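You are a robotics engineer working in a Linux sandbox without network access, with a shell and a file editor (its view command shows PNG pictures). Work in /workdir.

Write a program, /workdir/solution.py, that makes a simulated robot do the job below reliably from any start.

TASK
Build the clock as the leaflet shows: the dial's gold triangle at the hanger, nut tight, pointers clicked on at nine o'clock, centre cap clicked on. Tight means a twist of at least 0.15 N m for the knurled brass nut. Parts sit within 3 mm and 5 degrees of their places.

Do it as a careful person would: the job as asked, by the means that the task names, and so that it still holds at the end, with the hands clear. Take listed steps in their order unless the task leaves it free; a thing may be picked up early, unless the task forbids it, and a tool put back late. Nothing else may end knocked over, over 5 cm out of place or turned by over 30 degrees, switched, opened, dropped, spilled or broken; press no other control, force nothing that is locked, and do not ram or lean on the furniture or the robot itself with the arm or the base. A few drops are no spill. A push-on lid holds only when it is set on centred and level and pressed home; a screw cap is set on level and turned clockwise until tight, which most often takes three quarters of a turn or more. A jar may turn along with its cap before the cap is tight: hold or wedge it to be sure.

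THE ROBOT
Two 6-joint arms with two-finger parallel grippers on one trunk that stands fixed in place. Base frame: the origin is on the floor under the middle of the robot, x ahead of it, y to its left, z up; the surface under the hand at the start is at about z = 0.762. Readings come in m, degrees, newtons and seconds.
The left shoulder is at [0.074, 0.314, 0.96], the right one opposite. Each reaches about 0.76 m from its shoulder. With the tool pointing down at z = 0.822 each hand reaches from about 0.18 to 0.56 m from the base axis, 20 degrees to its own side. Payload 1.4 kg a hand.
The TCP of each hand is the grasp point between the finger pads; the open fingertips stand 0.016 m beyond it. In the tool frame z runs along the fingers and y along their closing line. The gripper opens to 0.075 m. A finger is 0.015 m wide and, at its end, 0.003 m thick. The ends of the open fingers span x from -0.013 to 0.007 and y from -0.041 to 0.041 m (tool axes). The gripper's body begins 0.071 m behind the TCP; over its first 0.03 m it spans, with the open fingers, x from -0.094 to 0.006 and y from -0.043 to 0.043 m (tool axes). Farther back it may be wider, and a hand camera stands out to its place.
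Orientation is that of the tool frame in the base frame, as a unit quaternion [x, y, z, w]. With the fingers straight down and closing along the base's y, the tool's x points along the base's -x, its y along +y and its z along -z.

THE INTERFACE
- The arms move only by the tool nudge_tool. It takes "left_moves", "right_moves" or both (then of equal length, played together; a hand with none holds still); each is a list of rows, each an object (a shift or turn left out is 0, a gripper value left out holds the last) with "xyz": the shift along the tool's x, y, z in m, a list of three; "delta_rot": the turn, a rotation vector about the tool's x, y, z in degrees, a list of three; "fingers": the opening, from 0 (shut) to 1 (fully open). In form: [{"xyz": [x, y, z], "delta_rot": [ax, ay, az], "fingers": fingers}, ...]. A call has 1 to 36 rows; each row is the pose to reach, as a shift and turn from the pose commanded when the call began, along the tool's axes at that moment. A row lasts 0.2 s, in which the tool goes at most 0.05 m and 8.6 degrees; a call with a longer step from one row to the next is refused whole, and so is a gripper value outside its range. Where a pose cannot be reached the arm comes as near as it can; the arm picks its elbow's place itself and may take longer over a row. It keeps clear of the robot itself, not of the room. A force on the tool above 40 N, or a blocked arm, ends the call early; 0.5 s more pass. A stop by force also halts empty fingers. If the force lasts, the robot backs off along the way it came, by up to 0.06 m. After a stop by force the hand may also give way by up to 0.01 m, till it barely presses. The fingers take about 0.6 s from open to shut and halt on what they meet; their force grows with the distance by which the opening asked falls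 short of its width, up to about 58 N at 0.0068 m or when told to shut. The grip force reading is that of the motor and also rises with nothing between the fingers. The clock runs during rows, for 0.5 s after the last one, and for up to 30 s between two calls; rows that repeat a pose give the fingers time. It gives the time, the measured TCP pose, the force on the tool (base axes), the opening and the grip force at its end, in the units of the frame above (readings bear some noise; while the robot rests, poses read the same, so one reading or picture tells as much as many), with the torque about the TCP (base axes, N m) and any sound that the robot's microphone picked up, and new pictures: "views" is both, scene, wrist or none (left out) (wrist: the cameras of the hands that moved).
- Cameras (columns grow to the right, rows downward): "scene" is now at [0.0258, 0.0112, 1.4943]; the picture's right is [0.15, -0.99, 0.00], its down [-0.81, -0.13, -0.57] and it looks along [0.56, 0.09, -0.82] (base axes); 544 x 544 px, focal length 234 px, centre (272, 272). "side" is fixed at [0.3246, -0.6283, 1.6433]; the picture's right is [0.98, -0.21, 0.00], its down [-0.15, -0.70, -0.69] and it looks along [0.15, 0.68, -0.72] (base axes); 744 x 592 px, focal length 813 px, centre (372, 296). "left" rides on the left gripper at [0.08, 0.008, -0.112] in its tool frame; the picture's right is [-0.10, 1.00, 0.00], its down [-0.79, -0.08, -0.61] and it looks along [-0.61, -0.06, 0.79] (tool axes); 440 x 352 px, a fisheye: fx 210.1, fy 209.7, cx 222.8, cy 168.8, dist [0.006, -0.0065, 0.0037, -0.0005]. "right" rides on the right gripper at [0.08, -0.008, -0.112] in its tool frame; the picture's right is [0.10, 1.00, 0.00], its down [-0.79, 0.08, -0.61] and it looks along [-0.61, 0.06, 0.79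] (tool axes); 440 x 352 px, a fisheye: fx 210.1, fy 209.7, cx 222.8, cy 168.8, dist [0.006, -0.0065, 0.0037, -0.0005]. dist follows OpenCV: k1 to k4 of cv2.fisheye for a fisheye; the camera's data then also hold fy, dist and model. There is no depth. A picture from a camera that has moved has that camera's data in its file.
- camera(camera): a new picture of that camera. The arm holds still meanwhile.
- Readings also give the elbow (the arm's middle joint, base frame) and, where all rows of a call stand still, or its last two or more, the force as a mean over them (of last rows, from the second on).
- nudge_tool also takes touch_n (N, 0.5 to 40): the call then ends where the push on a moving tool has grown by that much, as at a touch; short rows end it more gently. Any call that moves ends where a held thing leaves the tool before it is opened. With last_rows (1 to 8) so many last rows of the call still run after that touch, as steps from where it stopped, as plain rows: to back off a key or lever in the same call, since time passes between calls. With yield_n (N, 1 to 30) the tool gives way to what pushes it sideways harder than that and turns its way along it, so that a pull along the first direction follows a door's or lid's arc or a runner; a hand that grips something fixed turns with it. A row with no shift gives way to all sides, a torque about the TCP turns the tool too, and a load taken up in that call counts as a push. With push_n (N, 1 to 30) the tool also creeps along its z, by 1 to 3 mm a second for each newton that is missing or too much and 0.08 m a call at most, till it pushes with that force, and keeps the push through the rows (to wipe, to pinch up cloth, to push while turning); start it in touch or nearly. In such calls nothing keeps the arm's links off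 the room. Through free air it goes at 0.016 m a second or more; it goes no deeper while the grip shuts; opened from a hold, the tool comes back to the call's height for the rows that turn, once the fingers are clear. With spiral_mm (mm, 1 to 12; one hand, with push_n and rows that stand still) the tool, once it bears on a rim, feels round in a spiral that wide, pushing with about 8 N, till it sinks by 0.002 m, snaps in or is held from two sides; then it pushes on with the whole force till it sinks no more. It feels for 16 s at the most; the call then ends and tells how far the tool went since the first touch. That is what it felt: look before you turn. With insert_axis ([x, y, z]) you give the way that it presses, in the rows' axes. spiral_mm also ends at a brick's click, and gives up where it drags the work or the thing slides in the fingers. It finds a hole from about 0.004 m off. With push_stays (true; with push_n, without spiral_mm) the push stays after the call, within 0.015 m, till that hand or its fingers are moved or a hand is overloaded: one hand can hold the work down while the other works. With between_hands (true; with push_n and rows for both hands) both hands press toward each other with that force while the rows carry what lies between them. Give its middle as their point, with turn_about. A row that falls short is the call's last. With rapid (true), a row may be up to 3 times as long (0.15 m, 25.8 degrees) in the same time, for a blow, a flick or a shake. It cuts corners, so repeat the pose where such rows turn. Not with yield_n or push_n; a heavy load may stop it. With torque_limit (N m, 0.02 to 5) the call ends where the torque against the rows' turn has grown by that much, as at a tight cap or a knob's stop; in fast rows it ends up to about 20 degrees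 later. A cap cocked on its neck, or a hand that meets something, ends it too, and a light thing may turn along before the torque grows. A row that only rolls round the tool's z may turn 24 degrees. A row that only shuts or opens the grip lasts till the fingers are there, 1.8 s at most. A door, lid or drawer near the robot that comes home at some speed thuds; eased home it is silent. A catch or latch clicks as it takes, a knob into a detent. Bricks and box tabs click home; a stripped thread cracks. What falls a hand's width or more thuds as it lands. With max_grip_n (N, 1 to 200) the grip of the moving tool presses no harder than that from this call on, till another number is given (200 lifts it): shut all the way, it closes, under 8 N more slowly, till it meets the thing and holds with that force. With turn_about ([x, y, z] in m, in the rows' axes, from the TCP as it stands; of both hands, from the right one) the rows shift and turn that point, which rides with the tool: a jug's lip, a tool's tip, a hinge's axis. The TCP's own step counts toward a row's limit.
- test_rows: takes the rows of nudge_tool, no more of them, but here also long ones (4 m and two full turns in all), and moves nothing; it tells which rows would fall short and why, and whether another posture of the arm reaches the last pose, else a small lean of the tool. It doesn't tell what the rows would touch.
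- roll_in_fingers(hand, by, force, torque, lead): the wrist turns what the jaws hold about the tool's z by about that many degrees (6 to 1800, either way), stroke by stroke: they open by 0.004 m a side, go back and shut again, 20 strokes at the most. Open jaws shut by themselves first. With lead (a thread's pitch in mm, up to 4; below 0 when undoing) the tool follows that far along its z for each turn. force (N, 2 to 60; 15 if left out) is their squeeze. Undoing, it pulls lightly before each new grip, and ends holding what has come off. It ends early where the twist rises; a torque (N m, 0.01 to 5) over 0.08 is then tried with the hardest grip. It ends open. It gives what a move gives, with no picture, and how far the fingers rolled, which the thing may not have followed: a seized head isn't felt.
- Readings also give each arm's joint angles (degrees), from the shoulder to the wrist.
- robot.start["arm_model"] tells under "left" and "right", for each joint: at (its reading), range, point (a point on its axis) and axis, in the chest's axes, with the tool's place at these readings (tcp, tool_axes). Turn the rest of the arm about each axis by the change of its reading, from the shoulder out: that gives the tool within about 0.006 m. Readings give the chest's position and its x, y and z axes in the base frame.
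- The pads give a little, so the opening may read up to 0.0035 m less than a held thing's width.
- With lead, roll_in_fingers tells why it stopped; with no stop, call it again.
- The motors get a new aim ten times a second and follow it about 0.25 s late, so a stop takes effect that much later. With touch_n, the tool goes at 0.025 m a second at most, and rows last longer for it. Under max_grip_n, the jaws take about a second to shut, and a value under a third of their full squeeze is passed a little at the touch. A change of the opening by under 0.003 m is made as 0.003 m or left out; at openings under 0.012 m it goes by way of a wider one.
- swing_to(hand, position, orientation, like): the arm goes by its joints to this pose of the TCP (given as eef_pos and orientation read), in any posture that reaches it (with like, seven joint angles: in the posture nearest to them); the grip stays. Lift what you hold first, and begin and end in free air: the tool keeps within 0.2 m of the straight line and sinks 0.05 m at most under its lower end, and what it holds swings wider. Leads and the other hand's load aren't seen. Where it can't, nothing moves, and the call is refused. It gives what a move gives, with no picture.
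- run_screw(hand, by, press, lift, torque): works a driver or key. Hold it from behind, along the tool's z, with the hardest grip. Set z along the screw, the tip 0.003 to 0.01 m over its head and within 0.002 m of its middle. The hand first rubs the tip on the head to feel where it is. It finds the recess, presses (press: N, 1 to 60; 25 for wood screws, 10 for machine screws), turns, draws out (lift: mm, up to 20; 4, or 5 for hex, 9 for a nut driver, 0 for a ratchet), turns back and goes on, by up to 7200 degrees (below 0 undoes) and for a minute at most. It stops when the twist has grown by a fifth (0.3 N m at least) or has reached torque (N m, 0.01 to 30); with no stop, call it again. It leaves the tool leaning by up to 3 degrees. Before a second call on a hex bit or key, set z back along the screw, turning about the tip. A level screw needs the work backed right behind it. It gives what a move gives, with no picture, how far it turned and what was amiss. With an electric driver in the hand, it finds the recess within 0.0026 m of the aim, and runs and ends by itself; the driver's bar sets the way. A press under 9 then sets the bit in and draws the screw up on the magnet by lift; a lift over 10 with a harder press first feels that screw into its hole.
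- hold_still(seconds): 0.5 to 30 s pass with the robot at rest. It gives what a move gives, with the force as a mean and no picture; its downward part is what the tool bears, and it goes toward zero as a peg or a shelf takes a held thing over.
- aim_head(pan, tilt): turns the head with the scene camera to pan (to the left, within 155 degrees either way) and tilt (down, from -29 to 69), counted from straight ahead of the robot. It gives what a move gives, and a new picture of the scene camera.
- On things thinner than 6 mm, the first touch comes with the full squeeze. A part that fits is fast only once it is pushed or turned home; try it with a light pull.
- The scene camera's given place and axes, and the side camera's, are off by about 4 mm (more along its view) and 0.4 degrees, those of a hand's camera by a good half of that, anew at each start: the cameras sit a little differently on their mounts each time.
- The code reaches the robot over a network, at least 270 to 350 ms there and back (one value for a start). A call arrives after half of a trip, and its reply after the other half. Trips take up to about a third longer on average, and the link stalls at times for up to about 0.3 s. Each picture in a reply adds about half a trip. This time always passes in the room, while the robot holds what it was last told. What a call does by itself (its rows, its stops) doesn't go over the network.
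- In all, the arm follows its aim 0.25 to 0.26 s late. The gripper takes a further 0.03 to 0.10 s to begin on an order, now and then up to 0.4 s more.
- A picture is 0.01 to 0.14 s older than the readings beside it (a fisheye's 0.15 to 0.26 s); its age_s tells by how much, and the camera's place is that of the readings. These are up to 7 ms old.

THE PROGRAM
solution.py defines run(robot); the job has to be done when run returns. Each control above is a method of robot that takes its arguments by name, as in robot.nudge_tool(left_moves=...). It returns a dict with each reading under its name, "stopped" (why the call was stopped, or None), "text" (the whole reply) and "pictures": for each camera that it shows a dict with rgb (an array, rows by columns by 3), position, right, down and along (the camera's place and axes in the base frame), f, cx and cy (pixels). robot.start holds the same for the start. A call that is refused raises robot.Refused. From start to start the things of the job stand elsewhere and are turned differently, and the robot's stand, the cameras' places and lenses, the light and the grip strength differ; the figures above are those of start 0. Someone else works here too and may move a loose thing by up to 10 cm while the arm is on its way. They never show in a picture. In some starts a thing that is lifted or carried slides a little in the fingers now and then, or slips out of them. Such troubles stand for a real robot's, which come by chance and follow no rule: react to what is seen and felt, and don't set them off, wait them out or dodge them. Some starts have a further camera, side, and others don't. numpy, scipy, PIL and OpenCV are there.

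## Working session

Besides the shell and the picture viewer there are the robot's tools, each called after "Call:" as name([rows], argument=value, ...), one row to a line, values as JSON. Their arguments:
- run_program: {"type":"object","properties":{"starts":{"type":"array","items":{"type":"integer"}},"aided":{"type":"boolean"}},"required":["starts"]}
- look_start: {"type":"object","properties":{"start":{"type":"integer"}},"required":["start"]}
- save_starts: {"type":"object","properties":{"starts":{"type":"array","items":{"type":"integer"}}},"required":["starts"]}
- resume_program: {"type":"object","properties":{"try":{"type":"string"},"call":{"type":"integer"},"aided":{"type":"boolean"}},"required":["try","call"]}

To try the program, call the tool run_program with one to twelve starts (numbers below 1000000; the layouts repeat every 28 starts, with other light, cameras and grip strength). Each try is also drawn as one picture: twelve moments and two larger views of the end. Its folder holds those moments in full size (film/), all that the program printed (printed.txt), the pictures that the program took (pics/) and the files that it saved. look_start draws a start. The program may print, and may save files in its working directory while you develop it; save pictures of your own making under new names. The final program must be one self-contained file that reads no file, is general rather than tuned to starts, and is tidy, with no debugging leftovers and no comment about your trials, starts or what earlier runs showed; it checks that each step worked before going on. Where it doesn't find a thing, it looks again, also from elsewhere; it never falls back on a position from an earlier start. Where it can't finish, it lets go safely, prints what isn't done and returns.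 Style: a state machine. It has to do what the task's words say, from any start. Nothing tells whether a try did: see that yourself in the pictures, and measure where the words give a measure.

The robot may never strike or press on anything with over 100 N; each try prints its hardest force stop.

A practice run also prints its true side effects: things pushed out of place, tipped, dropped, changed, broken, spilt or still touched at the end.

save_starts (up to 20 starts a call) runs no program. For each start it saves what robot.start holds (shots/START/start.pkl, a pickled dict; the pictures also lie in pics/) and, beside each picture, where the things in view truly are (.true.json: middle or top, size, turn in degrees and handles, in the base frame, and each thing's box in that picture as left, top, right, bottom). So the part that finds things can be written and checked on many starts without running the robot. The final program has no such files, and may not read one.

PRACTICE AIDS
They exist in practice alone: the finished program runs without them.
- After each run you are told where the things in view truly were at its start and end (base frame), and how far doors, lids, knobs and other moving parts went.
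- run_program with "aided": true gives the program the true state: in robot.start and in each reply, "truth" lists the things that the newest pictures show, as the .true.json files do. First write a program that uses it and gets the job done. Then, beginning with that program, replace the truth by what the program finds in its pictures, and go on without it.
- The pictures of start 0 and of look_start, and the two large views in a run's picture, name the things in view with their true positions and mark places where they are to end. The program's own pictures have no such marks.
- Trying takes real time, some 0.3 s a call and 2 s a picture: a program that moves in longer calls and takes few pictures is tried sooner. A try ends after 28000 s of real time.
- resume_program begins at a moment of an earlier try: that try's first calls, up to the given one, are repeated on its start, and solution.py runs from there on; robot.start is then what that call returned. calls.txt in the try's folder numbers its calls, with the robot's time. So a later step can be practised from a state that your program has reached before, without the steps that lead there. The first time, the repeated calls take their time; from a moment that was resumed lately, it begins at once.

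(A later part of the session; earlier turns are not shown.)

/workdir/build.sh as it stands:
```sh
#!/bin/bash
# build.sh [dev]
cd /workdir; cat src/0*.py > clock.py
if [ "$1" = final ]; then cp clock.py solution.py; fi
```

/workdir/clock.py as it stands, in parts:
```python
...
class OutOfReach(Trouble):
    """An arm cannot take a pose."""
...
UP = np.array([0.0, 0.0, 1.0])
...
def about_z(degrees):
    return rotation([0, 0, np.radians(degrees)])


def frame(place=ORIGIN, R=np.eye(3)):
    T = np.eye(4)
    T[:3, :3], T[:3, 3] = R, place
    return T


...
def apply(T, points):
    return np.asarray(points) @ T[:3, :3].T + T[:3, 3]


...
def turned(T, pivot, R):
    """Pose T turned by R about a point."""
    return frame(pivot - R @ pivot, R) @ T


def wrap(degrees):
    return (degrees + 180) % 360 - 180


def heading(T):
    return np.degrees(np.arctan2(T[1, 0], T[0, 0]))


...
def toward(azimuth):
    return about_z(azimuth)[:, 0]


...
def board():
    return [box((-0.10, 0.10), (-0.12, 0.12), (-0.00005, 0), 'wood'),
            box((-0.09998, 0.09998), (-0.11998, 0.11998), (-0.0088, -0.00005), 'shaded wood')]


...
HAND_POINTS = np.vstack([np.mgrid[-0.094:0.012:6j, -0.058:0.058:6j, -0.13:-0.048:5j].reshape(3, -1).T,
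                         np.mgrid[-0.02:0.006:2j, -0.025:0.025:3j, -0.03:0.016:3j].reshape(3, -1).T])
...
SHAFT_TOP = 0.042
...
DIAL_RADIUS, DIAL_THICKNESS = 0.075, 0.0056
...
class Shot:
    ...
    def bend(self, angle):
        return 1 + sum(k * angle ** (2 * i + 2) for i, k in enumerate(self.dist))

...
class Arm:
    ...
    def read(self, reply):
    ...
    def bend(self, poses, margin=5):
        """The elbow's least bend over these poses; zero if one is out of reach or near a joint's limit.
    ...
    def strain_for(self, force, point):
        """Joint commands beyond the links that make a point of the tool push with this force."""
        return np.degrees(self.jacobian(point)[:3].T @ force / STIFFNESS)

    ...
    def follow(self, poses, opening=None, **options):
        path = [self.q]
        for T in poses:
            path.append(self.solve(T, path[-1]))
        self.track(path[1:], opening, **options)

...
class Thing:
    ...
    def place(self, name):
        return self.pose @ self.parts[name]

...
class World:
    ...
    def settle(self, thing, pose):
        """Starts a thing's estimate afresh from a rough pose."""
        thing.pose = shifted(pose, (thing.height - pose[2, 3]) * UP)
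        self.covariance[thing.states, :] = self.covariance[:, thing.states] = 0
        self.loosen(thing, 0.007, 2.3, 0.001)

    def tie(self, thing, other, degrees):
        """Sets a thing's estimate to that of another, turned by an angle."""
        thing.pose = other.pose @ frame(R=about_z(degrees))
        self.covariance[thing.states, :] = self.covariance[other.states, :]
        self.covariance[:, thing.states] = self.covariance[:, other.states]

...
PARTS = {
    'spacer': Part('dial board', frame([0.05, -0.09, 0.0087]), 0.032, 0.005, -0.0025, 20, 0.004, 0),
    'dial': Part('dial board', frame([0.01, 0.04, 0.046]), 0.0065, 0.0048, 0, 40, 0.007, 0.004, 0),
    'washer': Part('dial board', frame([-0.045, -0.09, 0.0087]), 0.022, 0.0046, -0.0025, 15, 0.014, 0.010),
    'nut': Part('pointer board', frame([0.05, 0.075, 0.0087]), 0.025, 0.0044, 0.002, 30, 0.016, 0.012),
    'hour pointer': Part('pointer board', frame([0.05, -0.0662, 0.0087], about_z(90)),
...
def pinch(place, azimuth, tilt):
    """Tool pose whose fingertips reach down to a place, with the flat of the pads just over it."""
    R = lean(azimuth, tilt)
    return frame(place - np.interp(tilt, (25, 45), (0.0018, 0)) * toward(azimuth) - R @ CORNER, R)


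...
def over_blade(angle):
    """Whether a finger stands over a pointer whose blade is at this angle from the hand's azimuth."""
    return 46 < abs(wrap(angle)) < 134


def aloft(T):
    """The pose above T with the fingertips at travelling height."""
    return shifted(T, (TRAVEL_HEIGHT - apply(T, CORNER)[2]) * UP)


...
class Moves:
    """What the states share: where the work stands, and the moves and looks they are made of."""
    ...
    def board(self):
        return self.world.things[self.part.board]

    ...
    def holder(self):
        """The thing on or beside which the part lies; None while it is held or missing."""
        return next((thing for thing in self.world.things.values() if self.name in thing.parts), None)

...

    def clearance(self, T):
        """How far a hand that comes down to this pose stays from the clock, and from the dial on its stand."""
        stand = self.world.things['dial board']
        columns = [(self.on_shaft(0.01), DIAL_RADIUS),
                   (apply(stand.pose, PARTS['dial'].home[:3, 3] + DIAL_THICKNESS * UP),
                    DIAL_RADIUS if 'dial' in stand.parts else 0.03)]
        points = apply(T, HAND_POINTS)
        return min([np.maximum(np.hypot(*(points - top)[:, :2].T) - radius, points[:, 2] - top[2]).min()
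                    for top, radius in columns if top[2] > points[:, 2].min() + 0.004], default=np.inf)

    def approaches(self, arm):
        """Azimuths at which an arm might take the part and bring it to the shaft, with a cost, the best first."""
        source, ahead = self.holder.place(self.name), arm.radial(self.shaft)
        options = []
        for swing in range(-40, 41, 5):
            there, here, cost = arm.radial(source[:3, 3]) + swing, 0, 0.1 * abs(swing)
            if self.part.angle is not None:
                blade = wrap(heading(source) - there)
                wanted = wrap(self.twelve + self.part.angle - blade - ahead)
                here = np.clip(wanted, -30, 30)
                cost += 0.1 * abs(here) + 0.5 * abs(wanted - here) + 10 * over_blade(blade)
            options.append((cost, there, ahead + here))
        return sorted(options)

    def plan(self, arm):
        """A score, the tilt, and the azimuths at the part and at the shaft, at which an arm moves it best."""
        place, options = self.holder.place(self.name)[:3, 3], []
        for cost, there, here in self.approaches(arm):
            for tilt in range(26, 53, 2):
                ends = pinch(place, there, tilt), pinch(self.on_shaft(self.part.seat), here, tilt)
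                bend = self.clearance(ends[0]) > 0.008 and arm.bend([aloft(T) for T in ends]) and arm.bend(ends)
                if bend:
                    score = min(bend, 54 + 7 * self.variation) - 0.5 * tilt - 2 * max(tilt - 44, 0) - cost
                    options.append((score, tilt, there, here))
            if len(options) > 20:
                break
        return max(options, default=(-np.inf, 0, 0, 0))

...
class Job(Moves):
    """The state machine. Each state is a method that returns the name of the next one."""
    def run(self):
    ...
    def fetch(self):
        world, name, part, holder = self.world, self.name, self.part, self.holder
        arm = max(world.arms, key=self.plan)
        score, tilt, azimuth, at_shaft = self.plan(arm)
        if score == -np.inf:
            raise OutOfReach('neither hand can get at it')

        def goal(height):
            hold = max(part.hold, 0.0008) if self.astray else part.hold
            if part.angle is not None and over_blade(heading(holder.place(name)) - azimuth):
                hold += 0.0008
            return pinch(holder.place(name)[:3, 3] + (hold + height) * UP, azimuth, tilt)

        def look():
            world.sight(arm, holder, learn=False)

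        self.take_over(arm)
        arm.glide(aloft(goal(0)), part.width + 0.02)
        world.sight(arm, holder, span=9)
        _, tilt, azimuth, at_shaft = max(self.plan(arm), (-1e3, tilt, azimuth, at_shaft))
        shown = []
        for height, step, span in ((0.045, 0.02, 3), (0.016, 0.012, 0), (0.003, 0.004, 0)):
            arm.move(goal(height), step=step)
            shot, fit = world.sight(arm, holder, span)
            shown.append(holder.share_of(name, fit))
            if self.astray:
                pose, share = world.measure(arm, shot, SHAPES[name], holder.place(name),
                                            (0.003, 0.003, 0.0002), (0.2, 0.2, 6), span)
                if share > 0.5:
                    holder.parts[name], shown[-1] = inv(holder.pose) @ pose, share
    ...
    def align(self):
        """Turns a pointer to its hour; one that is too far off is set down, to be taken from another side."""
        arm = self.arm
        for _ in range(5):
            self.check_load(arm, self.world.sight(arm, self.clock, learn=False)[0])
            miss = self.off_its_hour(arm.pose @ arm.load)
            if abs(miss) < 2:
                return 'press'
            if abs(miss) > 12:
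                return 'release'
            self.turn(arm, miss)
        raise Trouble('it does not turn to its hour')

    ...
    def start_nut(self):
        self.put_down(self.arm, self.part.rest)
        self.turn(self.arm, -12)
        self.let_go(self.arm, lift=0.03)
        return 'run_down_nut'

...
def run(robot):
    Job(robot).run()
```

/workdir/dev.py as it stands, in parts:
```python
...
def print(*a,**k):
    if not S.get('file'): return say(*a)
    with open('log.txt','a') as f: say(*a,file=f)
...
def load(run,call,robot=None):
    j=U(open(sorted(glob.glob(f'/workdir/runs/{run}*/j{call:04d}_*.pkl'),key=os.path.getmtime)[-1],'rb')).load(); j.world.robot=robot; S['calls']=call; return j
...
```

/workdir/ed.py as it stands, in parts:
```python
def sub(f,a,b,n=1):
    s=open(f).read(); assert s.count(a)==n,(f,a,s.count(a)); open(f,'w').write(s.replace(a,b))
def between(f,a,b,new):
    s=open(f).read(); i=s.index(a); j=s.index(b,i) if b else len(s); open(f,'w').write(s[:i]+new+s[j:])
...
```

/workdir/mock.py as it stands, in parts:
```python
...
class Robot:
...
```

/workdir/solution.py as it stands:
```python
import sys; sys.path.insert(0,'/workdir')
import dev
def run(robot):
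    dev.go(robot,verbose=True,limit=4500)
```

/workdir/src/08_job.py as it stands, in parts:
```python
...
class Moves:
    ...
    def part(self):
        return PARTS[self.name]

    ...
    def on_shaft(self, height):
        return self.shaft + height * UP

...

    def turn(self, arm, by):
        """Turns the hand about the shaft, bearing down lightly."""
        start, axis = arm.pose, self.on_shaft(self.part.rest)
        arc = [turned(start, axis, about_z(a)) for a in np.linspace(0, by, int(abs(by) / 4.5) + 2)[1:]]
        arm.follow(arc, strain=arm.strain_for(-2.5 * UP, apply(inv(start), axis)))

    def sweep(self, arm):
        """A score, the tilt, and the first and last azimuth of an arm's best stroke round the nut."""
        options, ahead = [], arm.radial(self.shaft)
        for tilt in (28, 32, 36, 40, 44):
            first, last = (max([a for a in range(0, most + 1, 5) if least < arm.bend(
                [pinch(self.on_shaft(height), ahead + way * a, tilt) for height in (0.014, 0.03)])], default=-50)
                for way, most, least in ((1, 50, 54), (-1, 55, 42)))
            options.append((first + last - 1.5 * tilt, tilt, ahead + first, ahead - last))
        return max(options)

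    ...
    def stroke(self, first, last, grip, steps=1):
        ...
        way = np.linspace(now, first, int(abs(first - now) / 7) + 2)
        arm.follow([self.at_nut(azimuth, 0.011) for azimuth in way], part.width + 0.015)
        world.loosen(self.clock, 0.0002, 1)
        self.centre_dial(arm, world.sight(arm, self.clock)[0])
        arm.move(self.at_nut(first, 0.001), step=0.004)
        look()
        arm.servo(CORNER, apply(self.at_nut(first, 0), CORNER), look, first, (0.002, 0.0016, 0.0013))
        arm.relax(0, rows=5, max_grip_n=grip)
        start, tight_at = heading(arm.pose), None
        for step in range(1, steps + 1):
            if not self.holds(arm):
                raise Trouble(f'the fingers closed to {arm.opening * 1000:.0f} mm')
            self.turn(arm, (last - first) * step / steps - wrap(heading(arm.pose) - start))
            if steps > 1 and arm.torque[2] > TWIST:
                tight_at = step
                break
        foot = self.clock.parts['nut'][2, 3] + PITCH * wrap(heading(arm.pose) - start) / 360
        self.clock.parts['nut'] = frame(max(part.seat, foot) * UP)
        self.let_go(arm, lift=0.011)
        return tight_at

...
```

```bash
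cd /workdir && cat > t31.py <<'EOF'
import sys,traceback
sys.argv=['mock.py']
exec(open('mock.py').read())
np.set_printoptions(precision=3)
ost=C.Moves.stroke
def st(j,first,last,grip,steps=1):
    a=j.arm
    print('stroke',grip,steps,'foot %.4f'%j.clock.parts['nut'][2,3],'q',a.q,'hd %.1f'%heading(a.pose))
    return ost(j,first,last,grip,steps)
C.Moves.stroke=st
r=Robot(0); r.cond={}; j=r.job=Job(r); j.run(); print(j.world.left.chain.low,j.world.left.chain.high)
EOF
timeout 500 python3 t31.py 2>&1 | tail -40
```

```text
spacer: done
dial: done
washer: done
stroke 18 1 foot 0.0160 q [16.676 34.845 85.569 31.588 90.07   0.079] hd 163.4
stroke 18 1 foot 0.0158 q [ 12.38   43.522  73.65   49.653  65.764 -56.111] hd 109.3
stroke 18 1 foot 0.0156 q [ 12.38   43.534  73.681  49.61   65.764 -56.112] hd 109.3
stroke 18 1 foot 0.0153 q [ 12.38   43.545  73.712  49.568  65.764 -56.112] hd 109.3
stroke 18 1 foot 0.0151 q [ 12.38   43.557  73.742  49.526  65.764 -56.112] hd 109.3
stroke 18 1 foot 0.0149 q [ 12.38   43.568  73.772  49.484  65.764 -56.112] hd 109.3
stroke 18 1 foot 0.0147 q [ 12.38   43.58   73.803  49.442  65.763 -56.112] hd 109.3
stroke 18 1 foot 0.0145 q [ 12.38   43.592  73.833  49.4    65.763 -56.112] hd 109.3
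stroke 18 1 foot 0.0143 q [ 12.38   43.603  73.863  49.358  65.763 -56.112] hd 109.3
stroke 18 1 foot 0.0140 q [ 12.38   43.615  73.893  49.317  65.763 -56.112] hd 109.3
stroke 18 1 foot 0.0138 q [ 12.38   43.627  73.923  49.275  65.763 -56.112] hd 109.3
stroke 18 1 foot 0.0136 q [ 12.38   43.639  73.953  49.233  65.763 -56.112] hd 109.3
stroke 18 1 foot 0.0134 q [ 12.379  43.651  73.983  49.191  65.763 -56.112] hd 109.3
stroke 18 1 foot 0.0132 q [ 12.379  43.657  73.998  49.169  65.763 -56.112] hd 109.3
stroke 18 1 foot 0.0130 q [ 12.379  43.657  73.998  49.169  65.763 -56.112] hd 109.3
stroke 18 1 foot 0.0127 q [ 12.379  43.657  73.998  49.169  65.763 -56.112] hd 109.3
stroke 18 1 foot 0.0125 q [ 12.379  43.657  73.998  49.169  65.763 -56.112] hd 109.3
stroke 18 1 foot 0.0123 q [ 12.379  43.657  73.998  49.169  65.763 -56.112] hd 109.3
stroke 48 15 foot 0.0121 q [ 12.379  43.657  73.998  49.169  65.763 -56.112] hd 109.3
stroke 48 15 foot 0.0120 q [ 10.307  48.824  89.172  43.952  88.461 -61.42 ] hd 108.4
nut: the left arm cannot reach [0.533 0.162 0.86 ]
stroke 48 15 foot 0.0120 q [16.677 35.011 85.893 31.099 90.07   0.079] hd 163.4
stroke 48 15 foot 0.0120 q [17.598 39.88  92.535 34.132 95.466  1.74 ] hd 164.2
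nut: done
hour pointer: done
minute pointer: done
cap: done
The clock is built.
[-148.  -88.    2.  -88.    2. -118.] [173. 118. 175.  88. 178. 118.]
```

```bash
cd /workdir && cat > /tmp/e.py <<'EOF'
from ed import *
between(J,"    def turn(self, arm, by):","    def sweep(self, arm):",'''    def turn(self, arm, start, by):
        """Turns the hand about the shaft till it is at an angle to a start pose, bearing down lightly."""
        axis, now = self.on_shaft(self.part.rest), wrap(heading(arm.pose) - heading(start))
        arc = [turned(start, axis, about_z(a)) for a in np.linspace(now, by, int(abs(by - now) / 4.5) + 2)[1:]]
        arm.follow(arc, strain=arm.strain_for(-2.5 * UP, apply(inv(start), axis)))

''')
sub(J,"start, tight_at = heading(arm.pose), None","start, tight_at = arm.pose, None")
sub(J,"self.turn(arm, (last - first) * step / steps - wrap(heading(arm.pose) - start))","self.turn(arm, start, (last - first) * step / steps)")
sub(J,"PITCH * wrap(heading(arm.pose) - start) / 360","PITCH * wrap(heading(arm.pose) - heading(start)) / 360")
sub(K,"self.turn(arm, miss)","self.turn(arm, arm.pose, miss)")
sub(K,"self.turn(self.arm, -12)","self.turn(self.arm, self.arm.pose, -12)")
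EOF
cat ed.py; python3 /tmp/e.py 2>&1 || (cp /tmp/e.py e_tmp.py && python3 e_tmp.py); grep -n "def turn(" -A8 src/08_job.py; sed -n '/def approaches/,/def pick_up/p;/def plan/,/def pick_up/p' src_v031/08_job.py | head -60; for s in 5 6 7 10 19 4 16 20; do echo $s $(grep -A2 -E "== fetch_(hour|minute)" runs/031_start$s/log.txt | grep plan | tr -s ' ' | tr '\n' ';'); done
```

```text
def sub(f,a,b,n=1):
    s=open(f).read(); assert s.count(a)==n,(f,a,s.count(a)); open(f,'w').write(s.replace(a,b))
def between(f,a,b,new):
    s=open(f).read(); i=s.index(a); j=s.index(b,i) if b else len(s); open(f,'w').write(s[:i]+new+s[j:])
G,S,X,V,A,W,P,J,K=['/workdir/src/'+n+'.py' for n in '01_geometry 02_solids 03_pictures 04_survey 05_arm 06_world 07_parts 08_job 09_job2'.split()]
377:    def turn(self, arm, start, by):
378-        """Turns the hand about the shaft till it is at an angle to a start pose, bearing down lightly."""
379-        axis, now = self.on_shaft(self.part.rest), wrap(heading(arm.pose) - heading(start))
380-        arc = [turned(start, axis, about_z(a)) for a in np.linspace(now, by, int(abs(by - now) / 4.5) + 2)[1:]]
381-        arm.follow(arc, strain=arm.strain_for(-2.5 * UP, apply(inv(start), axis)))
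382-
383-    def sweep(self, arm):
384-        """A score, the tilt, and the first and last azimuth of an arm's best stroke round the nut."""
385-        options, ahead = [], arm.radial(self.shaft)
    def plan(self, arm):
        """A score, the tilt, and the azimuths on the board and at the shaft, at which an arm moves the part best."""
        part, source = self.part, self.holder.place(self.name)
        place, ahead = source[:3, 3], arm.radial(self.shaft)
        if part.angle is None:
            pairs = [(arm.radial(place), ahead)]
        else:
            tip = self.twelve + part.angle
            clear = [azimuth for azimuth in ahead + np.array([0, 5, -5, 10, -10, 15, -15, 20, -20])
                     if abs(wrap(tip - azimuth)) < 46]    # no finger over the blade
            pairs = [(azimuth + wrap(heading(source) - tip), azimuth) for azimuth in clear[:3]]
        options = [(-np.inf, 0, 0, 0)]
        for tilt in range(26, 53, 2):
            for there, here in pairs:
                ends = pinch(place, there, tilt), pinch(self.on_shaft(part.seat), here, tilt)
                bend = all(arm.bend([aloft(T)]) for T in ends) and min(arm.bend([T]) for T in ends)
                if bend:
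                    room = np.hypot(*(place - 0.1 * toward(there) - self.shaft)[:2])   # for the gripper's body
                    score = min(bend, 54 + 7 * self.variation) - 0.5 * tilt - 2 * max(tilt - 44, 0)
                    score -= 0.1 * abs(here - ahead) + 0.1 * abs(there - arm.radial(place)) + 1000 * max(0.16 - room, 0)
                    options.append((score, tilt, there, here))
        return max(options)

    def pick_up(self, arm, load):
5 plan left [-inf 0. 0. 0.]; plan right [31. 34. 55.7 47.4]; plan left [-inf 0. 0. 0.]; plan right [33.4 34. 46. 37.4];
6 plan left [-inf 0. 0. 0.]; plan right [32.3 34. 38.5 46.1]; plan left [ 12.3 50. -40.4 -33. ]; plan right [35. 34. 28.6 36.1];
7 plan left [-inf 0. 0. 0.]; plan right [31.3 36. 43.2 48.4]; plan left [ 25.1 46. -35.8 -31.4]; plan right [34. 36. 34. 38.4];
10 plan left [-inf 0. 0. 0.]; plan right [30.3 36. 50.7 47.9]; plan left [-inf 0. 0. 0.]; plan right [32.7 36. 41.1 37.9];
19 plan left [-inf 0. 0. 0.]; plan right [28.4 40. 58.4 45.9]; plan left [-inf 0. 0. 0.]; plan right [28.8 42. 54. 40.8];
4 plan left [-inf 0. 0. 0.]; plan right [31.4 36. 38.9 47.9]; plan left [ 18.7 48. -39.5 -31.3]; plan right [34.1 36. 29.8 37.9];
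16 plan left [-inf 0. 0. 0.]; plan right [28.6 44. 36.6 46.4]; plan left [ 31.1 42. -35. -25.7]; plan right [30.4 44. 32.1 41.4]; plan left [ 25.1 40. -35. -25.7]; plan right [24.3 42. 32.1 41.3]; plan left [ 30.1 44. -35. -25.7]; plan right [30.3 44. 32.1 41.3]; plan left [ 35.6 44. -37.3 -25.8]; plan right [25.6 48. 29.9 41.3]; plan left [ 24.2 42. -35.8 -25.8]; plan right [23.4 44. 31.3 41.3];
20 plan left [-inf 0. 0. 0.]; plan right [35.6 26. 42.8 44.1]; plan left [-inf 0. 0. 0.]; plan right [40.5 30. 43.2 44.1]; plan left [-inf 0. 0. 0.]; plan right [28.5 26. 43.3 44.1]; plan left [-inf 0. 0. 0.]; plan right [34.5 28. 43.3 44.1]; plan left [-inf 0. 0. 0.]; plan right [40.5 30. 43.3 44.1]; plan left [-inf 0. 0. 0.]; plan right [28.5 26. 43.2 44.1];
```

```bash
cd /workdir && cat > e_tmp.py <<'EOF'
from ed import *
sub(J,"for swing in range(-40, 41, 5):","for swing in range(-52, 53, 4):")
sub(J,"+ 10 * over_blade(blade)","+ 25 * over_blade(blade)")
EOF
python3 e_tmp.py && ./build.sh && cat > t32.py <<'EOF'
import sys,pickle
import numpy as np
import clock as N, clock031 as O
np.set_printoptions(precision=0,suppress=True,linewidth=220)
lay=np.load('v/layout.npy')
class R: pass
for n in range(28):
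    r=R(); r.start=pickle.load(open(f'shots/{n}/start.pkl','rb')); l=lay[n]; out=[]
    for C in (O,N):
        j=C.Job(r); row=[]
        for k,(x,y,a) in {'clock':(.53,l[1],0),'dial board':(l[2],l[1]+l[3],l[4]),'pointer board':(l[5],l[1]+l[6],l[7])}.items(): j.world.settle(j.world.things[k],C.frame([x,y,0],C.about_z(a)))
        j.world.tie(j.world.hanger,j.clock,0)
        while j.todo:
            if j.name!='dial':
                a=max(j.world.arms,key=j.plan); p=j.plan(a); row.append('%s%d %3.0f>%3.0f'%(a.side[0],*p[1:]))
            j.clock.parts[j.name]=C.frame(j.part.seat*C.UP); del j.board.parts[j.name]; j.todo.pop(0)
        out.append(row)
    print(n,'y%.2f'%l[1],' | '.join(b if a==b else a+' => '+b for a,b in zip(*out)),flush=True)
EOF
timeout 570 python3 t32.py
```

```text
0 y0.16 l26   3>-17 | l26   7>-17 | l40 -34>-17 | r48  42> 44 => r48  44> 46 | l38 -19>-17 => l34 -44>-42 | l26 -39>-17
1 y-0.04 l30 -15>-36 | l32 -15>-36 | r26   9> 29 | r36  54> 49 => r26  10>  5 | r26  34> 29 => r26  16> 11 | r26  10> 29
2 y0.01 l26 -10>-32 | l26 -10>-32 | r28  13> 33 | r28  47> 48 => r28  46> 47 | r28  32> 33 => r30   6>  7 | r30  15> 33
3 y0.06 l26  -6>-27 | l26  -5>-27 | r34  19> 37 | r34  50> 47 => r34  48> 45 | r36  40> 37 => r36  29> 26 | r36  22> 37
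4 y0.06 l26  -2>-27 | l26  -7>-27 | r34  16> 37 | r34  38> 47 | r36  28> 37 => r36  18> 27 | r36  21> 37
5 y0.06 l26  -7>-27 | l26  -7>-27 | r34  21> 37 | r34  55> 47 => r34  54> 46 | r36  45> 37 => r36  30> 22 | l32 -45>-27
6 y0.06 l26  -7>-27 | l26  -7>-27 | r34  17> 37 | r34  39> 47 | r36  29> 37 => r36  19> 27 | r36  22> 37
7 y0.06 l26  -6>-27 | l26  -8>-27 | r34  20> 37 | r34  42> 47 | r34  32> 37 => r36  21> 26 | r36  24> 37 => l34 -42>-27
8 y0.11 l26  -3>-22 | l26  -3>-22 | r42  25> 41 => l40 -35>-22 | r42  48> 46 => r42  47> 45 | l40 -25>-27 => l38 -38>-40 | l26 -41>-22
9 y-0.04 l30 -16>-36 | l32 -20>-36 | r26   5> 29 | r26  47> 49 => r26 -47> -1 | r26  27> 29 => r26  12> 14 | r26   6> 29
10 y0.06 l26  -4>-27 | l26  -5>-27 | r34  18> 37 | r34  49> 47 => r34  47> 45 | r34  39> 37 => r36  20> 18 | r36  21> 37
11 y0.06 l26  -4>-27 | l26  -4>-27 | r34  18> 37 | r34  50> 47 => r34  51> 48 | r36  40> 37 => r36  24> 21 | r36  21> 37
12 y0.06 l26  -5>-27 | l26  -7>-27 | r34  22> 37 | r34  66> 47 => r34  51> 32 | r34  56> 37 => r36  49> 30 | l32 -47>-27
13 y0.06 l26  -9>-27 | l26 -10>-27 | r34  15> 37 | r34  42> 47 => r34  41> 46 | r36  32> 37 => r36  15> 20 | r36  19> 37
14 y0.06 l26  -4>-27 | l26  -2>-27 | r34  15> 37 | r34  50> 47 => r34  48> 45 | r34  40> 37 | r36  18> 37
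15 y0.06 l26  -5>-27 | l26  -3>-27 | r34  18> 37 | r34  38> 47 => r34  36> 45 | r34  28> 37 => r36  16> 25 | r36  23> 37 => l34 -44>-27
16 y0.11 l26  -0>-22 | l26   0>-22 | r42  20> 41 | r42  36> 46 => r42  35> 45 | r42  31> 41 => l40 -50>-40 | l32 -41>-22
17 y0.06 l26  -6>-27 | l26  -7>-27 | r34  19> 37 | r34  42> 47 => r34  41> 46 | r34  32> 37 => r36  21> 26 | r36  24> 37 => l32 -44>-27
18 y0.06 l26  -8>-27 | l26  -8>-27 | r34  16> 37 | r34  47> 47 => r34  46> 46 | r34  37> 37 => r36  19> 19 | r36  20> 37
19 y0.11 l26  -0>-22 | l26  -0>-22 | r42  23> 41 | r42  58> 46 => r42  57> 45 | r42  53> 41 => r44  37> 25 | l28 -44>-22
20 y0.01 l26 -11>-32 | l26 -12>-32 | r28  14> 33 | r28  46> 48 => r28  42> 44 | r28  31> 33 => r30   8> 10 | r30  17> 33
21 y0.06 l26  -4>-27 | l26  -2>-27 | r34  16> 37 | r34  39> 47 => r34  37> 45 | r34  29> 37 => r36  16> 24 | r36  20> 37
22 y0.06 l26  -6>-27 | l26  -8>-27 | r34  22> 37 | r34  60> 47 => r34  59> 46 | r34  50> 37 => r36  30> 17 | l30 -46>-27
23 y0.06 l26  -3>-27 | l26  -5>-27 | r34  18> 37 | r34  59> 47 => r36  34> 22 | r36  49> 37 => r36  29> 17 | r36  19> 37
24 y0.01 l26  -9>-32 | l26 -12>-32 | r28  16> 33 | r28  56> 48 => r28  52> 44 | r28  41> 33 => r28  39> 31 | r30  18> 33
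25 y0.11 l26   0>-22 | l26   1>-22 | r42  23> 41 | r42  51> 46 => r42  52> 47 | r42  46> 41 => r44  30> 25 | l28 -44>-22
26 y0.06 l26  -5>-27 | l26  -4>-27 | r34  17> 37 | r34  47> 47 | r34  37> 37 => r36  17> 17 | r36  21> 37
27 y0.06 l26  -8>-27 | l26  -9>-27 | r34  20> 37 | r34  64> 47 => r34  49> 32 | r34  54> 37 => r36  46> 29 | l34 -48>-27
```

```bash
cd /workdir && cat > t33.py <<'EOF'
import sys,pickle
import numpy as np
import clock as C
from clock import *
np.set_printoptions(precision=0,suppress=True,linewidth=220)
lay=np.load('v/layout.npy')
class R: pass
def job(n,upto):
    r=R(); r.start=pickle.load(open(f'shots/{n}/start.pkl','rb')); l=lay[n]; j=C.Job(r)
    for k,(x,y,a) in {'clock':(.53,l[1],0),'dial board':(l[2],l[1]+l[3],l[4]),'pointer board':(l[5],l[1]+l[6],l[7])}.items(): j.world.settle(j.world.things[k],C.frame([x,y,0],C.about_z(a)))
    j.world.tie(j.world.hanger,j.clock,0)
    while j.name!=upto:
        j.clock.parts[j.name]=C.frame(j.part.seat*C.UP); del j.board.parts[j.name]; j.todo.pop(0)
    return j
if __name__=='__main__':
  for n,t,az in((5,32,-45),(19,28,-44),(16,32,-41),(7,34,-42),(15,34,-44),(17,32,-44),(12,32,-47),(0,26,-39)):
    j=job(n,'cap'); p=j.holder.place('cap')[:3,3]; print(n,'clear %.0f'%(1e3*j.clearance(pinch(p,az,t))),'room %.0f'%(1e3*np.hypot(*(p-.1*toward(az)-j.shaft)[:2])))
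  for n in(1,12):
    j=job(n,'hour pointer'); a=j.world.right; p=j.holder.place(j.name)[:3,3]
    for cost,there,here in j.approaches(a)[:8]:
        print(n,'%.1f %.0f %.0f'%(cost,there,here),'clear %.0f'%(1e3*j.clearance(pinch(p,there,34))),[int(a.bend([pinch(p,there,t)])) for t in range(26,53,4)],[int(a.bend([aloft(pinch(p,there,t))])) for t in range(26,53,4)],[int(a.bend([pinch(j.on_shaft(.02),here,t)])) for t in range(26,53,4)])
EOF
python3 t33.py
```

```text
5 clear 32 room 162
19 clear 58 room 188
16 clear 35 room 162
7 clear 10 room 136
15 clear 20 room 149
17 clear 21 room 152
12 clear 49 room 180
0 clear 58 room 186
1 29.0 6 1 clear 191 [66, 74, 81, 87, 93, 98, 103] [45, 57, 66, 75, 82, 88, 94] [59, 68, 75, 81, 87, 92, 98]
1 29.0 10 5 clear 193 [66, 73, 80, 87, 92, 97, 102] [44, 56, 66, 74, 81, 87, 93] [61, 69, 76, 83, 89, 94, 99]
1 29.0 14 9 clear 193 [65, 73, 79, 86, 91, 96, 101] [43, 55, 64, 72, 80, 86, 92] [62, 70, 77, 84, 90, 96, 101]
1 29.0 18 13 clear 192 [64, 72, 78, 84, 90, 95, 99] [41, 53, 63, 71, 78, 84, 90] [63, 71, 78, 85, 91, 97, 102]
1 29.0 22 17 clear 189 [63, 70, 77, 83, 88, 93, 97] [39, 52, 61, 69, 76, 83, 88] [63, 72, 79, 86, 92, 98, 103]
1 29.0 26 21 clear 186 [61, 69, 75, 81, 86, 91, 95] [36, 49, 59, 67, 74, 80, 86] [64, 72, 80, 87, 93, 98, 104]
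1 29.0 30 25 clear 184 [60, 67, 73, 79, 84, 89, 93] [33, 47, 56, 64, 71, 78, 83] [64, 72, 80, 87, 93, 99, 104]
1 29.0 34 29 clear 182 [58, 65, 71, 77, 82, 86, 90] [29, 44, 54, 61, 68, 75, 80] [64, 73, 80, 87, 93, 99, 104]
12 29.9 31 12 clear 158 [66, 74, 80, 86, 92, 96, 101] [45, 57, 65, 73, 80, 86, 92] [0, 31, 47, 57, 66, 73, 80]
12 29.9 51 32 clear 152 [59, 65, 71, 76, 81, 85, 89] [31, 44, 53, 61, 67, 73, 79] [0, 40, 54, 64, 72, 79, 86]
12 29.9 27 8 clear 161 [67, 75, 82, 88, 93, 98, 102] [47, 58, 67, 75, 82, 88, 94] [0, 0, 44, 55, 64, 71, 77]
12 29.9 35 16 clear 156 [65, 73, 79, 85, 90, 95, 99] [44, 55, 64, 71, 78, 84, 90] [0, 34, 49, 60, 68, 75, 81]
12 29.9 39 20 clear 154 [64, 71, 77, 83, 88, 93, 97] [41, 53, 62, 69, 76, 82, 88] [0, 37, 51, 61, 69, 77, 83]
12 29.9 43 24 clear 153 [63, 70, 76, 81, 86, 91, 95] [39, 50, 59, 67, 74, 80, 85] [0, 38, 52, 62, 71, 78, 84]
12 29.9 47 28 clear 152 [61, 68, 74, 79, 84, 88, 92] [35, 48, 57, 64, 71, 77, 82] [0, 40, 53, 63, 72, 79, 85]
12 29.9 55 36 clear 152 [57, 63, 69, 73, 78, 82, 85] [0, 40, 50, 57, 64, 69, 75] [0, 41, 54, 64, 72, 80, 86]
```

```bash
cd /workdir && cat > e_tmp.py <<'EOF'
from ed import *
sub(J,"for swing in range(-52, 53, 4):","for swing in range(-68, 69, 4):")
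sub(J,"cost += 0.1 * abs(here)","cost += 0.15 * abs(here)")
between(J,"    def clearance(self, T):","    def approaches(self, arm):",'''    def clearance(self, T):
        """How far a hand that comes down to this pose stays from the clock, and from the dial on its stand."""
        stand, points = self.world.things['dial board'], apply(T, HAND_POINTS)
        columns = [(apply(stand.pose, PARTS['dial'].home[:3, 3] + DIAL_THICKNESS * UP),
                    DIAL_RADIUS if 'dial' in stand.parts else 0.03)]
        if not self.threaded:
            pointer_on = 'hour pointer' in self.clock.parts and self.name != 'hour pointer'
            columns += [(self.on_shaft(0.01), DIAL_RADIUS), (self.on_shaft(SHAFT_TOP), 0.045 if pointer_on else 0.005)]
        return min([np.maximum(np.hypot(*(points - top)[:, :2].T) - radius, points[:, 2] - top[2]).min()
                    for top, radius in columns if top[2] > points[:, 2].min() + 0.004], default=np.inf)

''')
between(J,"                bend = self.clearance(ends[0]) > 0.008","            if len(options) > 20:",'''                room = self.clearance(ends[0])
                bend = room > 0.008 and arm.bend([aloft(T) for T in ends]) and arm.bend(ends)
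                if bend:
                    score = min(bend, 54 + 7 * self.variation) - 0.5 * tilt - 2 * max(tilt - 44, 0)
                    options.append((score - cost - 1000 * max(0.03 - room, 0), tilt, there, here))
''')
EOF
python3 e_tmp.py && ./build.sh && timeout 570 python3 t32.py
```

```text
0 y0.16 l26   3>-17 | l26   7>-17 | l40 -34>-17 | r48  42> 44 => r48  44> 46 | l38 -19>-17 => l36 -28>-26 | l26 -39>-17
1 y-0.04 l30 -15>-36 | l32 -15>-36 | r26   9> 29 | r36  54> 49 => r32  50> 45 | r26  34> 29 => r26  32> 27 | r26  10> 29
2 y0.01 l26 -10>-32 | l26 -10>-32 | r28  13> 33 | r28  47> 48 => r28  46> 47 | r28  32> 33 => r28  30> 31 | r30  15> 33
3 y0.06 l26  -6>-27 | l26  -5>-27 | r34  19> 37 | r34  50> 47 => r34  48> 45 | r36  40> 37 => r36  37> 34 | r36  22> 37
4 y0.06 l26  -2>-27 | l26  -7>-27 | r34  16> 37 | r34  38> 47 | r36  28> 37 => r36  26> 35 | r36  21> 37
5 y0.06 l26  -7>-27 | l26  -7>-27 | r34  21> 37 | r34  55> 47 => r34  54> 46 | r36  45> 37 => r36  42> 34 | l32 -45>-27
6 y0.06 l26  -7>-27 | l26  -7>-27 | r34  17> 37 | r34  39> 47 | r36  29> 37 => r36  27> 35 | r36  22> 37
7 y0.06 l26  -6>-27 | l26  -8>-27 | r34  20> 37 | r34  42> 47 | r34  32> 37 => r34  33> 38 | r36  24> 37
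8 y0.11 l26  -3>-22 | l26  -3>-22 | r42  25> 41 | r42  48> 46 => r42  47> 45 | l40 -25>-27 => l40 -26>-28 | l26 -41>-22
9 y-0.04 l30 -16>-36 | l32 -20>-36 | r26   5> 29 | r26  47> 49 => r26  45> 47 | r26  27> 29 => r26  24> 26 | r26   6> 29
10 y0.06 l26  -4>-27 | l26  -5>-27 | r34  18> 37 | r34  49> 47 => r34  47> 45 | r34  39> 37 => r34  40> 38 | r36  21> 37
11 y0.06 l26  -4>-27 | l26  -4>-27 | r34  18> 37 | r34  50> 47 => r34  51> 48 | r36  40> 37 | r36  21> 37
12 y0.06 l26  -5>-27 | l26  -7>-27 | r34  22> 37 | r34  66> 47 => r34  63> 44 | r34  56> 37 => r34  57> 38 | l32 -47>-27
13 y0.06 l26  -9>-27 | l26 -10>-27 | r34  15> 37 | r34  42> 47 => r34  41> 46 | r36  32> 37 => r36  31> 36 | r36  19> 37
14 y0.06 l26  -4>-27 | l26  -2>-27 | r34  15> 37 | r34  50> 47 => r34  48> 45 | r34  40> 37 | r36  18> 37
15 y0.06 l26  -5>-27 | l26  -3>-27 | r34  18> 37 | r34  38> 47 => r34  36> 45 | r34  28> 37 | r36  23> 37
16 y0.11 l26  -0>-22 | l26   0>-22 | r42  20> 41 | r42  36> 46 => r42  35> 45 | r42  31> 41 => r42  28> 38 | l32 -41>-22
17 y0.06 l26  -6>-27 | l26  -7>-27 | r34  19> 37 | r34  42> 47 => r34  41> 46 | r34  32> 37 => r34  33> 38 | r36  24> 37
18 y0.06 l26  -8>-27 | l26  -8>-27 | r34  16> 37 | r34  47> 47 => r34  46> 46 | r34  37> 37 => r36  35> 35 | r36  20> 37
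19 y0.11 l26  -0>-22 | l26  -0>-22 | r42  23> 41 | r42  58> 46 => r42  57> 45 | r42  53> 41 | l28 -44>-22
20 y0.01 l26 -11>-32 | l26 -12>-32 | r28  14> 33 | r28  46> 48 => r28  42> 44 | r28  31> 33 => r28  32> 34 | r30  17> 33
21 y0.06 l26  -4>-27 | l26  -2>-27 | r34  16> 37 | r34  39> 47 => r34  37> 45 | r34  29> 37 => r36  28> 36 | r36  20> 37
22 y0.06 l26  -6>-27 | l26  -8>-27 | r34  22> 37 => r34  18> 37 | r34  60> 47 => r34  59> 46 | r34  50> 37 | l30 -46>-27
23 y0.06 l26  -3>-27 | l26  -5>-27 | r34  18> 37 | r34  59> 47 => r34  58> 46 | r36  49> 37 | r36  19> 37
24 y0.01 l26  -9>-32 | l26 -12>-32 | r28  16> 33 | r28  56> 48 => r28  52> 44 | r28  41> 33 => r28  39> 31 | r30  18> 33
25 y0.11 l26   0>-22 | l26   1>-22 | r42  23> 41 | r42  51> 46 => r42  52> 47 | r42  46> 41 | l28 -44>-22
26 y0.06 l26  -5>-27 | l26  -4>-27 | r34  17> 37 | r34  47> 47 | r34  37> 37 | r36  21> 37
27 y0.06 l26  -8>-27 | l26  -9>-27 | r34  20> 37 | r34  64> 47 => r34  65> 48 | r34  54> 37 | l34 -48>-27
```

```bash
cd /workdir && cat > e_tmp.py <<'EOF'
from ed import *
sub(K,'''        def goal(height):
            hold = max(part.hold, 0.0008) if self.astray else part.hold
            if part.angle is not None and over_blade(heading(holder.place(name)) - azimuth):
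                hold += 0.0008
            return pinch(''','''        hold = max(part.hold, 0.0008) if self.astray else part.hold

        def goal(height):
            return pinch(''')
sub(K,"            raise OutOfReach('neither hand can get at it')\n\n        hold","            raise OutOfReach('neither hand can get at it')\n        hold")
sub(K,'''        shown = []
''','''        if part.angle is not None and over_blade(heading(holder.place(name)) - azimuth):
            hold += 0.0008
        shown = []
''')
EOF
python3 e_tmp.py && ./build.sh && (timeout 560 python3 mock.py $(seq 0 2 27) > v/mock_a.txt 2>&1 & timeout 560 python3 mock.py $(seq 1 2 27) > v/mock_b.txt 2>&1; wait); cat v/mock_a.txt v/mock_b.txt | cut -c1-230
```

```text
0 y0.16 The clock is built. calls 357 near 0.099 sp:l26/-17 wa:l26/-17 nu:l40/-17 sw:l[ 28.  33. -72.] ho:r48/47 mi:l36/-25 ca:l26/-17 | minJ3 ('thho', ('r', 47, 44)) cond ('feho', ('r', 100, 38)) 21s
2 y0.01 The clock is built. calls 358 near 0.104 sp:l26/-32 wa:l26/-32 nu:r28/33 sw:l[ 36.  18. -87.] ho:r28/48 mi:r28/33 ca:r30/33 | minJ3 ('thho', ('r', 47, 63)) cond ('feca', ('r', 106, 47)) 22s
4 y0.06 The clock is built. calls 358 near 0.103 sp:l26/-27 wa:l26/-27 nu:r34/37 sw:l[ 28.  23. -82.] ho:r36/48 mi:r36/36 ca:r36/37 | minJ3 ('thnu', ('r', 48, 57)) cond ('femi', ('r', 128, 39)) 23s
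6 y0.06 The clock is built. calls 358 near 0.103 sp:l26/-27 wa:l26/-27 nu:r34/37 sw:l[ 28.  23. -82.] ho:r36/48 mi:r36/36 ca:r36/37 | minJ3 ('thnu', ('r', 48, 57)) cond ('femi', ('r', 127, 39)) 21s
8 y0.11 The clock is built. calls 361 near 0.102 sp:l26/-22 wa:l26/-22 nu:r42/41 sw:l[ 28.  28. -77.] ho:r42/46 mi:l38/-34 ca:l26/-22 | minJ3 ('thnu', ('r', 52, 50)) cond ('fenu', ('r', 88, 39)) 16s
10 y0.06 The clock is built. calls 358 near 0.103 sp:l26/-27 wa:l26/-27 nu:r34/37 sw:l[ 28.  23. -82.] ho:r34/46 mi:r34/35 ca:r36/37 | minJ3 ('thho', ('r', 48, 57)) cond ('feca', ('r', 116, 40)) 22s
12 y0.06 The clock is built. calls 359 near 0.103 sp:l26/-27 wa:l26/-27 nu:r34/37 sw:l[ 28.  23. -82.] ho:r34/45 mi:r34/35 ca:l32/-27 | minJ3 ('thho', ('r', 48, 57)) cond ('fenu', ('r', 89, 46)) 21s
14 y0.06 The clock is built. calls 358 near 0.103 sp:l26/-27 wa:l26/-27 nu:r34/37 sw:l[ 28.  23. -82.] ho:r34/46 mi:r34/35 ca:r36/37 | minJ3 ('thho', ('r', 48, 57)) cond ('feca', ('r', 116, 40)) 26s
16 y0.11 The clock is built. calls 359 near 0.102 sp:l26/-22 wa:l26/-22 nu:r42/41 sw:l[ 28.  28. -77.] ho:r42/46 mi:r42/39 ca:l32/-22 | minJ3 ('thnu', ('r', 52, 50)) cond ('femi', ('r', 130, 34)) 25s
18 y0.06 The clock is built. calls 358 near 0.103 sp:l26/-27 wa:l26/-27 nu:r34/37 sw:l[ 28.  23. -82.] ho:r34/47 mi:r34/37 ca:r36/37 | minJ3 ('thho', ('r', 47, 57)) cond ('feca', ('r', 111, 41)) 26s
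20 y0.01 The clock is built. calls 358 near 0.104 sp:l26/-32 wa:l26/-32 nu:r28/33 sw:l[ 36.  18. -87.] ho:r28/46 mi:r28/31 ca:r30/33 | minJ3 ('thho', ('r', 48, 63)) cond ('feca', ('r', 112, 46)) 23s
22 y0.06 The clock is built. calls 359 near 0.103 sp:l26/-27 wa:l26/-27 nu:r34/37 sw:l[ 28.  23. -82.] ho:r34/47 mi:r34/38 ca:l30/-27 | minJ3 ('thho', ('r', 47, 57)) cond ('fenu', ('r', 87, 46)) 22s
24 y0.01 The clock is built. calls 358 near 0.104 sp:l26/-32 wa:l26/-32 nu:r28/33 sw:l[ 36.  18. -87.] ho:r28/46 mi:r28/33 ca:r30/33 | minJ3 ('thho', ('r', 48, 63)) cond ('feca', ('r', 115, 45)) 21s
26 y0.06 The clock is built. calls 359 near 0.103 sp:l26/-27 wa:l26/-27 nu:r34/37 sw:l[ 28.  23. -82.] ho:r34/48 mi:r34/38 ca:r36/37 | minJ3 ('thho', ('r', 47, 58)) cond ('feca', ('r', 110, 41)) 26s
1 y-0.04 The clock is built. calls 356 near 0.105 sp:l30/-36 wa:l32/-36 nu:r26/29 sw:r[ 28.  74. -26.] ho:r32/46 mi:r26/28 ca:r26/29 | minJ3 ('thsp', ('l', 44, 60)) cond ('fewa', ('l', 120, 42)) 25s
3 y0.06 The clock is built. calls 358 near 0.103 sp:l26/-27 wa:l26/-27 nu:r34/37 sw:l[ 28.  23. -82.] ho:r34/46 mi:r36/36 ca:r36/37 | minJ3 ('thnu', ('r', 48, 57)) cond ('feca', ('r', 112, 41)) 24s
5 y0.06 The clock is built. calls 359 near 0.103 sp:l26/-27 wa:l26/-27 nu:r34/37 sw:l[ 28.  23. -82.] ho:r34/47 mi:r36/36 ca:l32/-27 | minJ3 ('thho', ('r', 47, 57)) cond ('femi', ('r', 120, 43)) 22s
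7 y0.06 The clock is built. calls 358 near 0.103 sp:l26/-27 wa:l26/-27 nu:r34/37 sw:l[ 28.  23. -82.] ho:r34/48 mi:r34/36 ca:r36/37 | minJ3 ('thho', ('r', 48, 57)) cond ('femi', ('r', 120, 42)) 20s
9 y-0.04 The clock is built. calls 356 near 0.105 sp:l30/-36 wa:l32/-36 nu:r26/29 sw:r[ 28.  74. -26.] ho:r26/49 mi:r26/27 ca:r26/29 | minJ3 ('thsp', ('l', 44, 60)) cond ('fewa', ('l', 106, 45)) 22s
11 y0.06 The clock is built. calls 359 near 0.103 sp:l26/-27 wa:l26/-27 nu:r34/37 sw:l[ 28.  23. -82.] ho:r36/49 mi:r36/34 ca:r36/37 | minJ3 ('thnu', ('r', 48, 57)) cond ('feca', ('r', 118, 40)) 23s
13 y0.06 The clock is built. calls 359 near 0.103 sp:l26/-27 wa:l26/-27 nu:r34/37 sw:l[ 28.  23. -82.] ho:r34/47 mi:r36/37 ca:r36/37 | minJ3 ('thho', ('r', 47, 57)) cond ('femi', ('r', 121, 41)) 23s
15 y0.06 The clock is built. calls 358 near 0.103 sp:l26/-27 wa:l26/-27 nu:r34/37 sw:l[ 28.  23. -82.] ho:r34/46 mi:r34/35 ca:r36/37 | minJ3 ('thho', ('r', 48, 57)) cond ('femi', ('r', 126, 41)) 23s
17 y0.06 The clock is built. calls 358 near 0.103 sp:l26/-27 wa:l26/-27 nu:r34/37 sw:l[ 28.  23. -82.] ho:r34/47 mi:r34/35 ca:r36/37 | minJ3 ('thho', ('r', 48, 57)) cond ('femi', ('r', 125, 41)) 22s
19 y0.11 The clock is built. calls 359 near 0.102 sp:l26/-22 wa:l26/-22 nu:r42/41 sw:l[ 28.  28. -77.] ho:r42/46 mi:r42/38 ca:l28/-22 | minJ3 ('thnu', ('r', 52, 50)) cond ('fenu', ('r', 92, 39)) 22s
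21 y0.06 The clock is built. calls 358 near 0.103 sp:l26/-27 wa:l26/-27 nu:r34/37 sw:l[ 28.  23. -82.] ho:r34/46 mi:r34/38 ca:r36/37 | minJ3 ('thnu', ('r', 48, 57)) cond ('femi', ('r', 127, 41)) 25s
23 y0.06 The clock is built. calls 358 near 0.103 sp:l26/-27 wa:l26/-27 nu:r34/37 sw:l[ 28.  23. -82.] ho:r34/48 mi:r36/38 ca:r36/37 | minJ3 ('thho', ('r', 47, 57)) cond ('feca', ('r', 122, 39)) 23s
25 y0.11 The clock is built. calls 359 near 0.102 sp:l26/-22 wa:l26/-22 nu:r42/41 sw:l[ 28.  28. -77.] ho:r42/48 mi:r42/38 ca:l28/-22 | minJ3 ('thho', ('r', 51, 50)) cond ('femi', ('r', 129, 37)) 21s
27 y0.06 The clock is built. calls 359 near 0.103 sp:l26/-27 wa:l26/-27 nu:r34/37 sw:l[ 28.  23. -82.] ho:r36/49 mi:r34/35 ca:l34/-27 | minJ3 ('thmi', ('r', 48, 57)) cond ('fenu', ('r', 91, 46)) 22s
```

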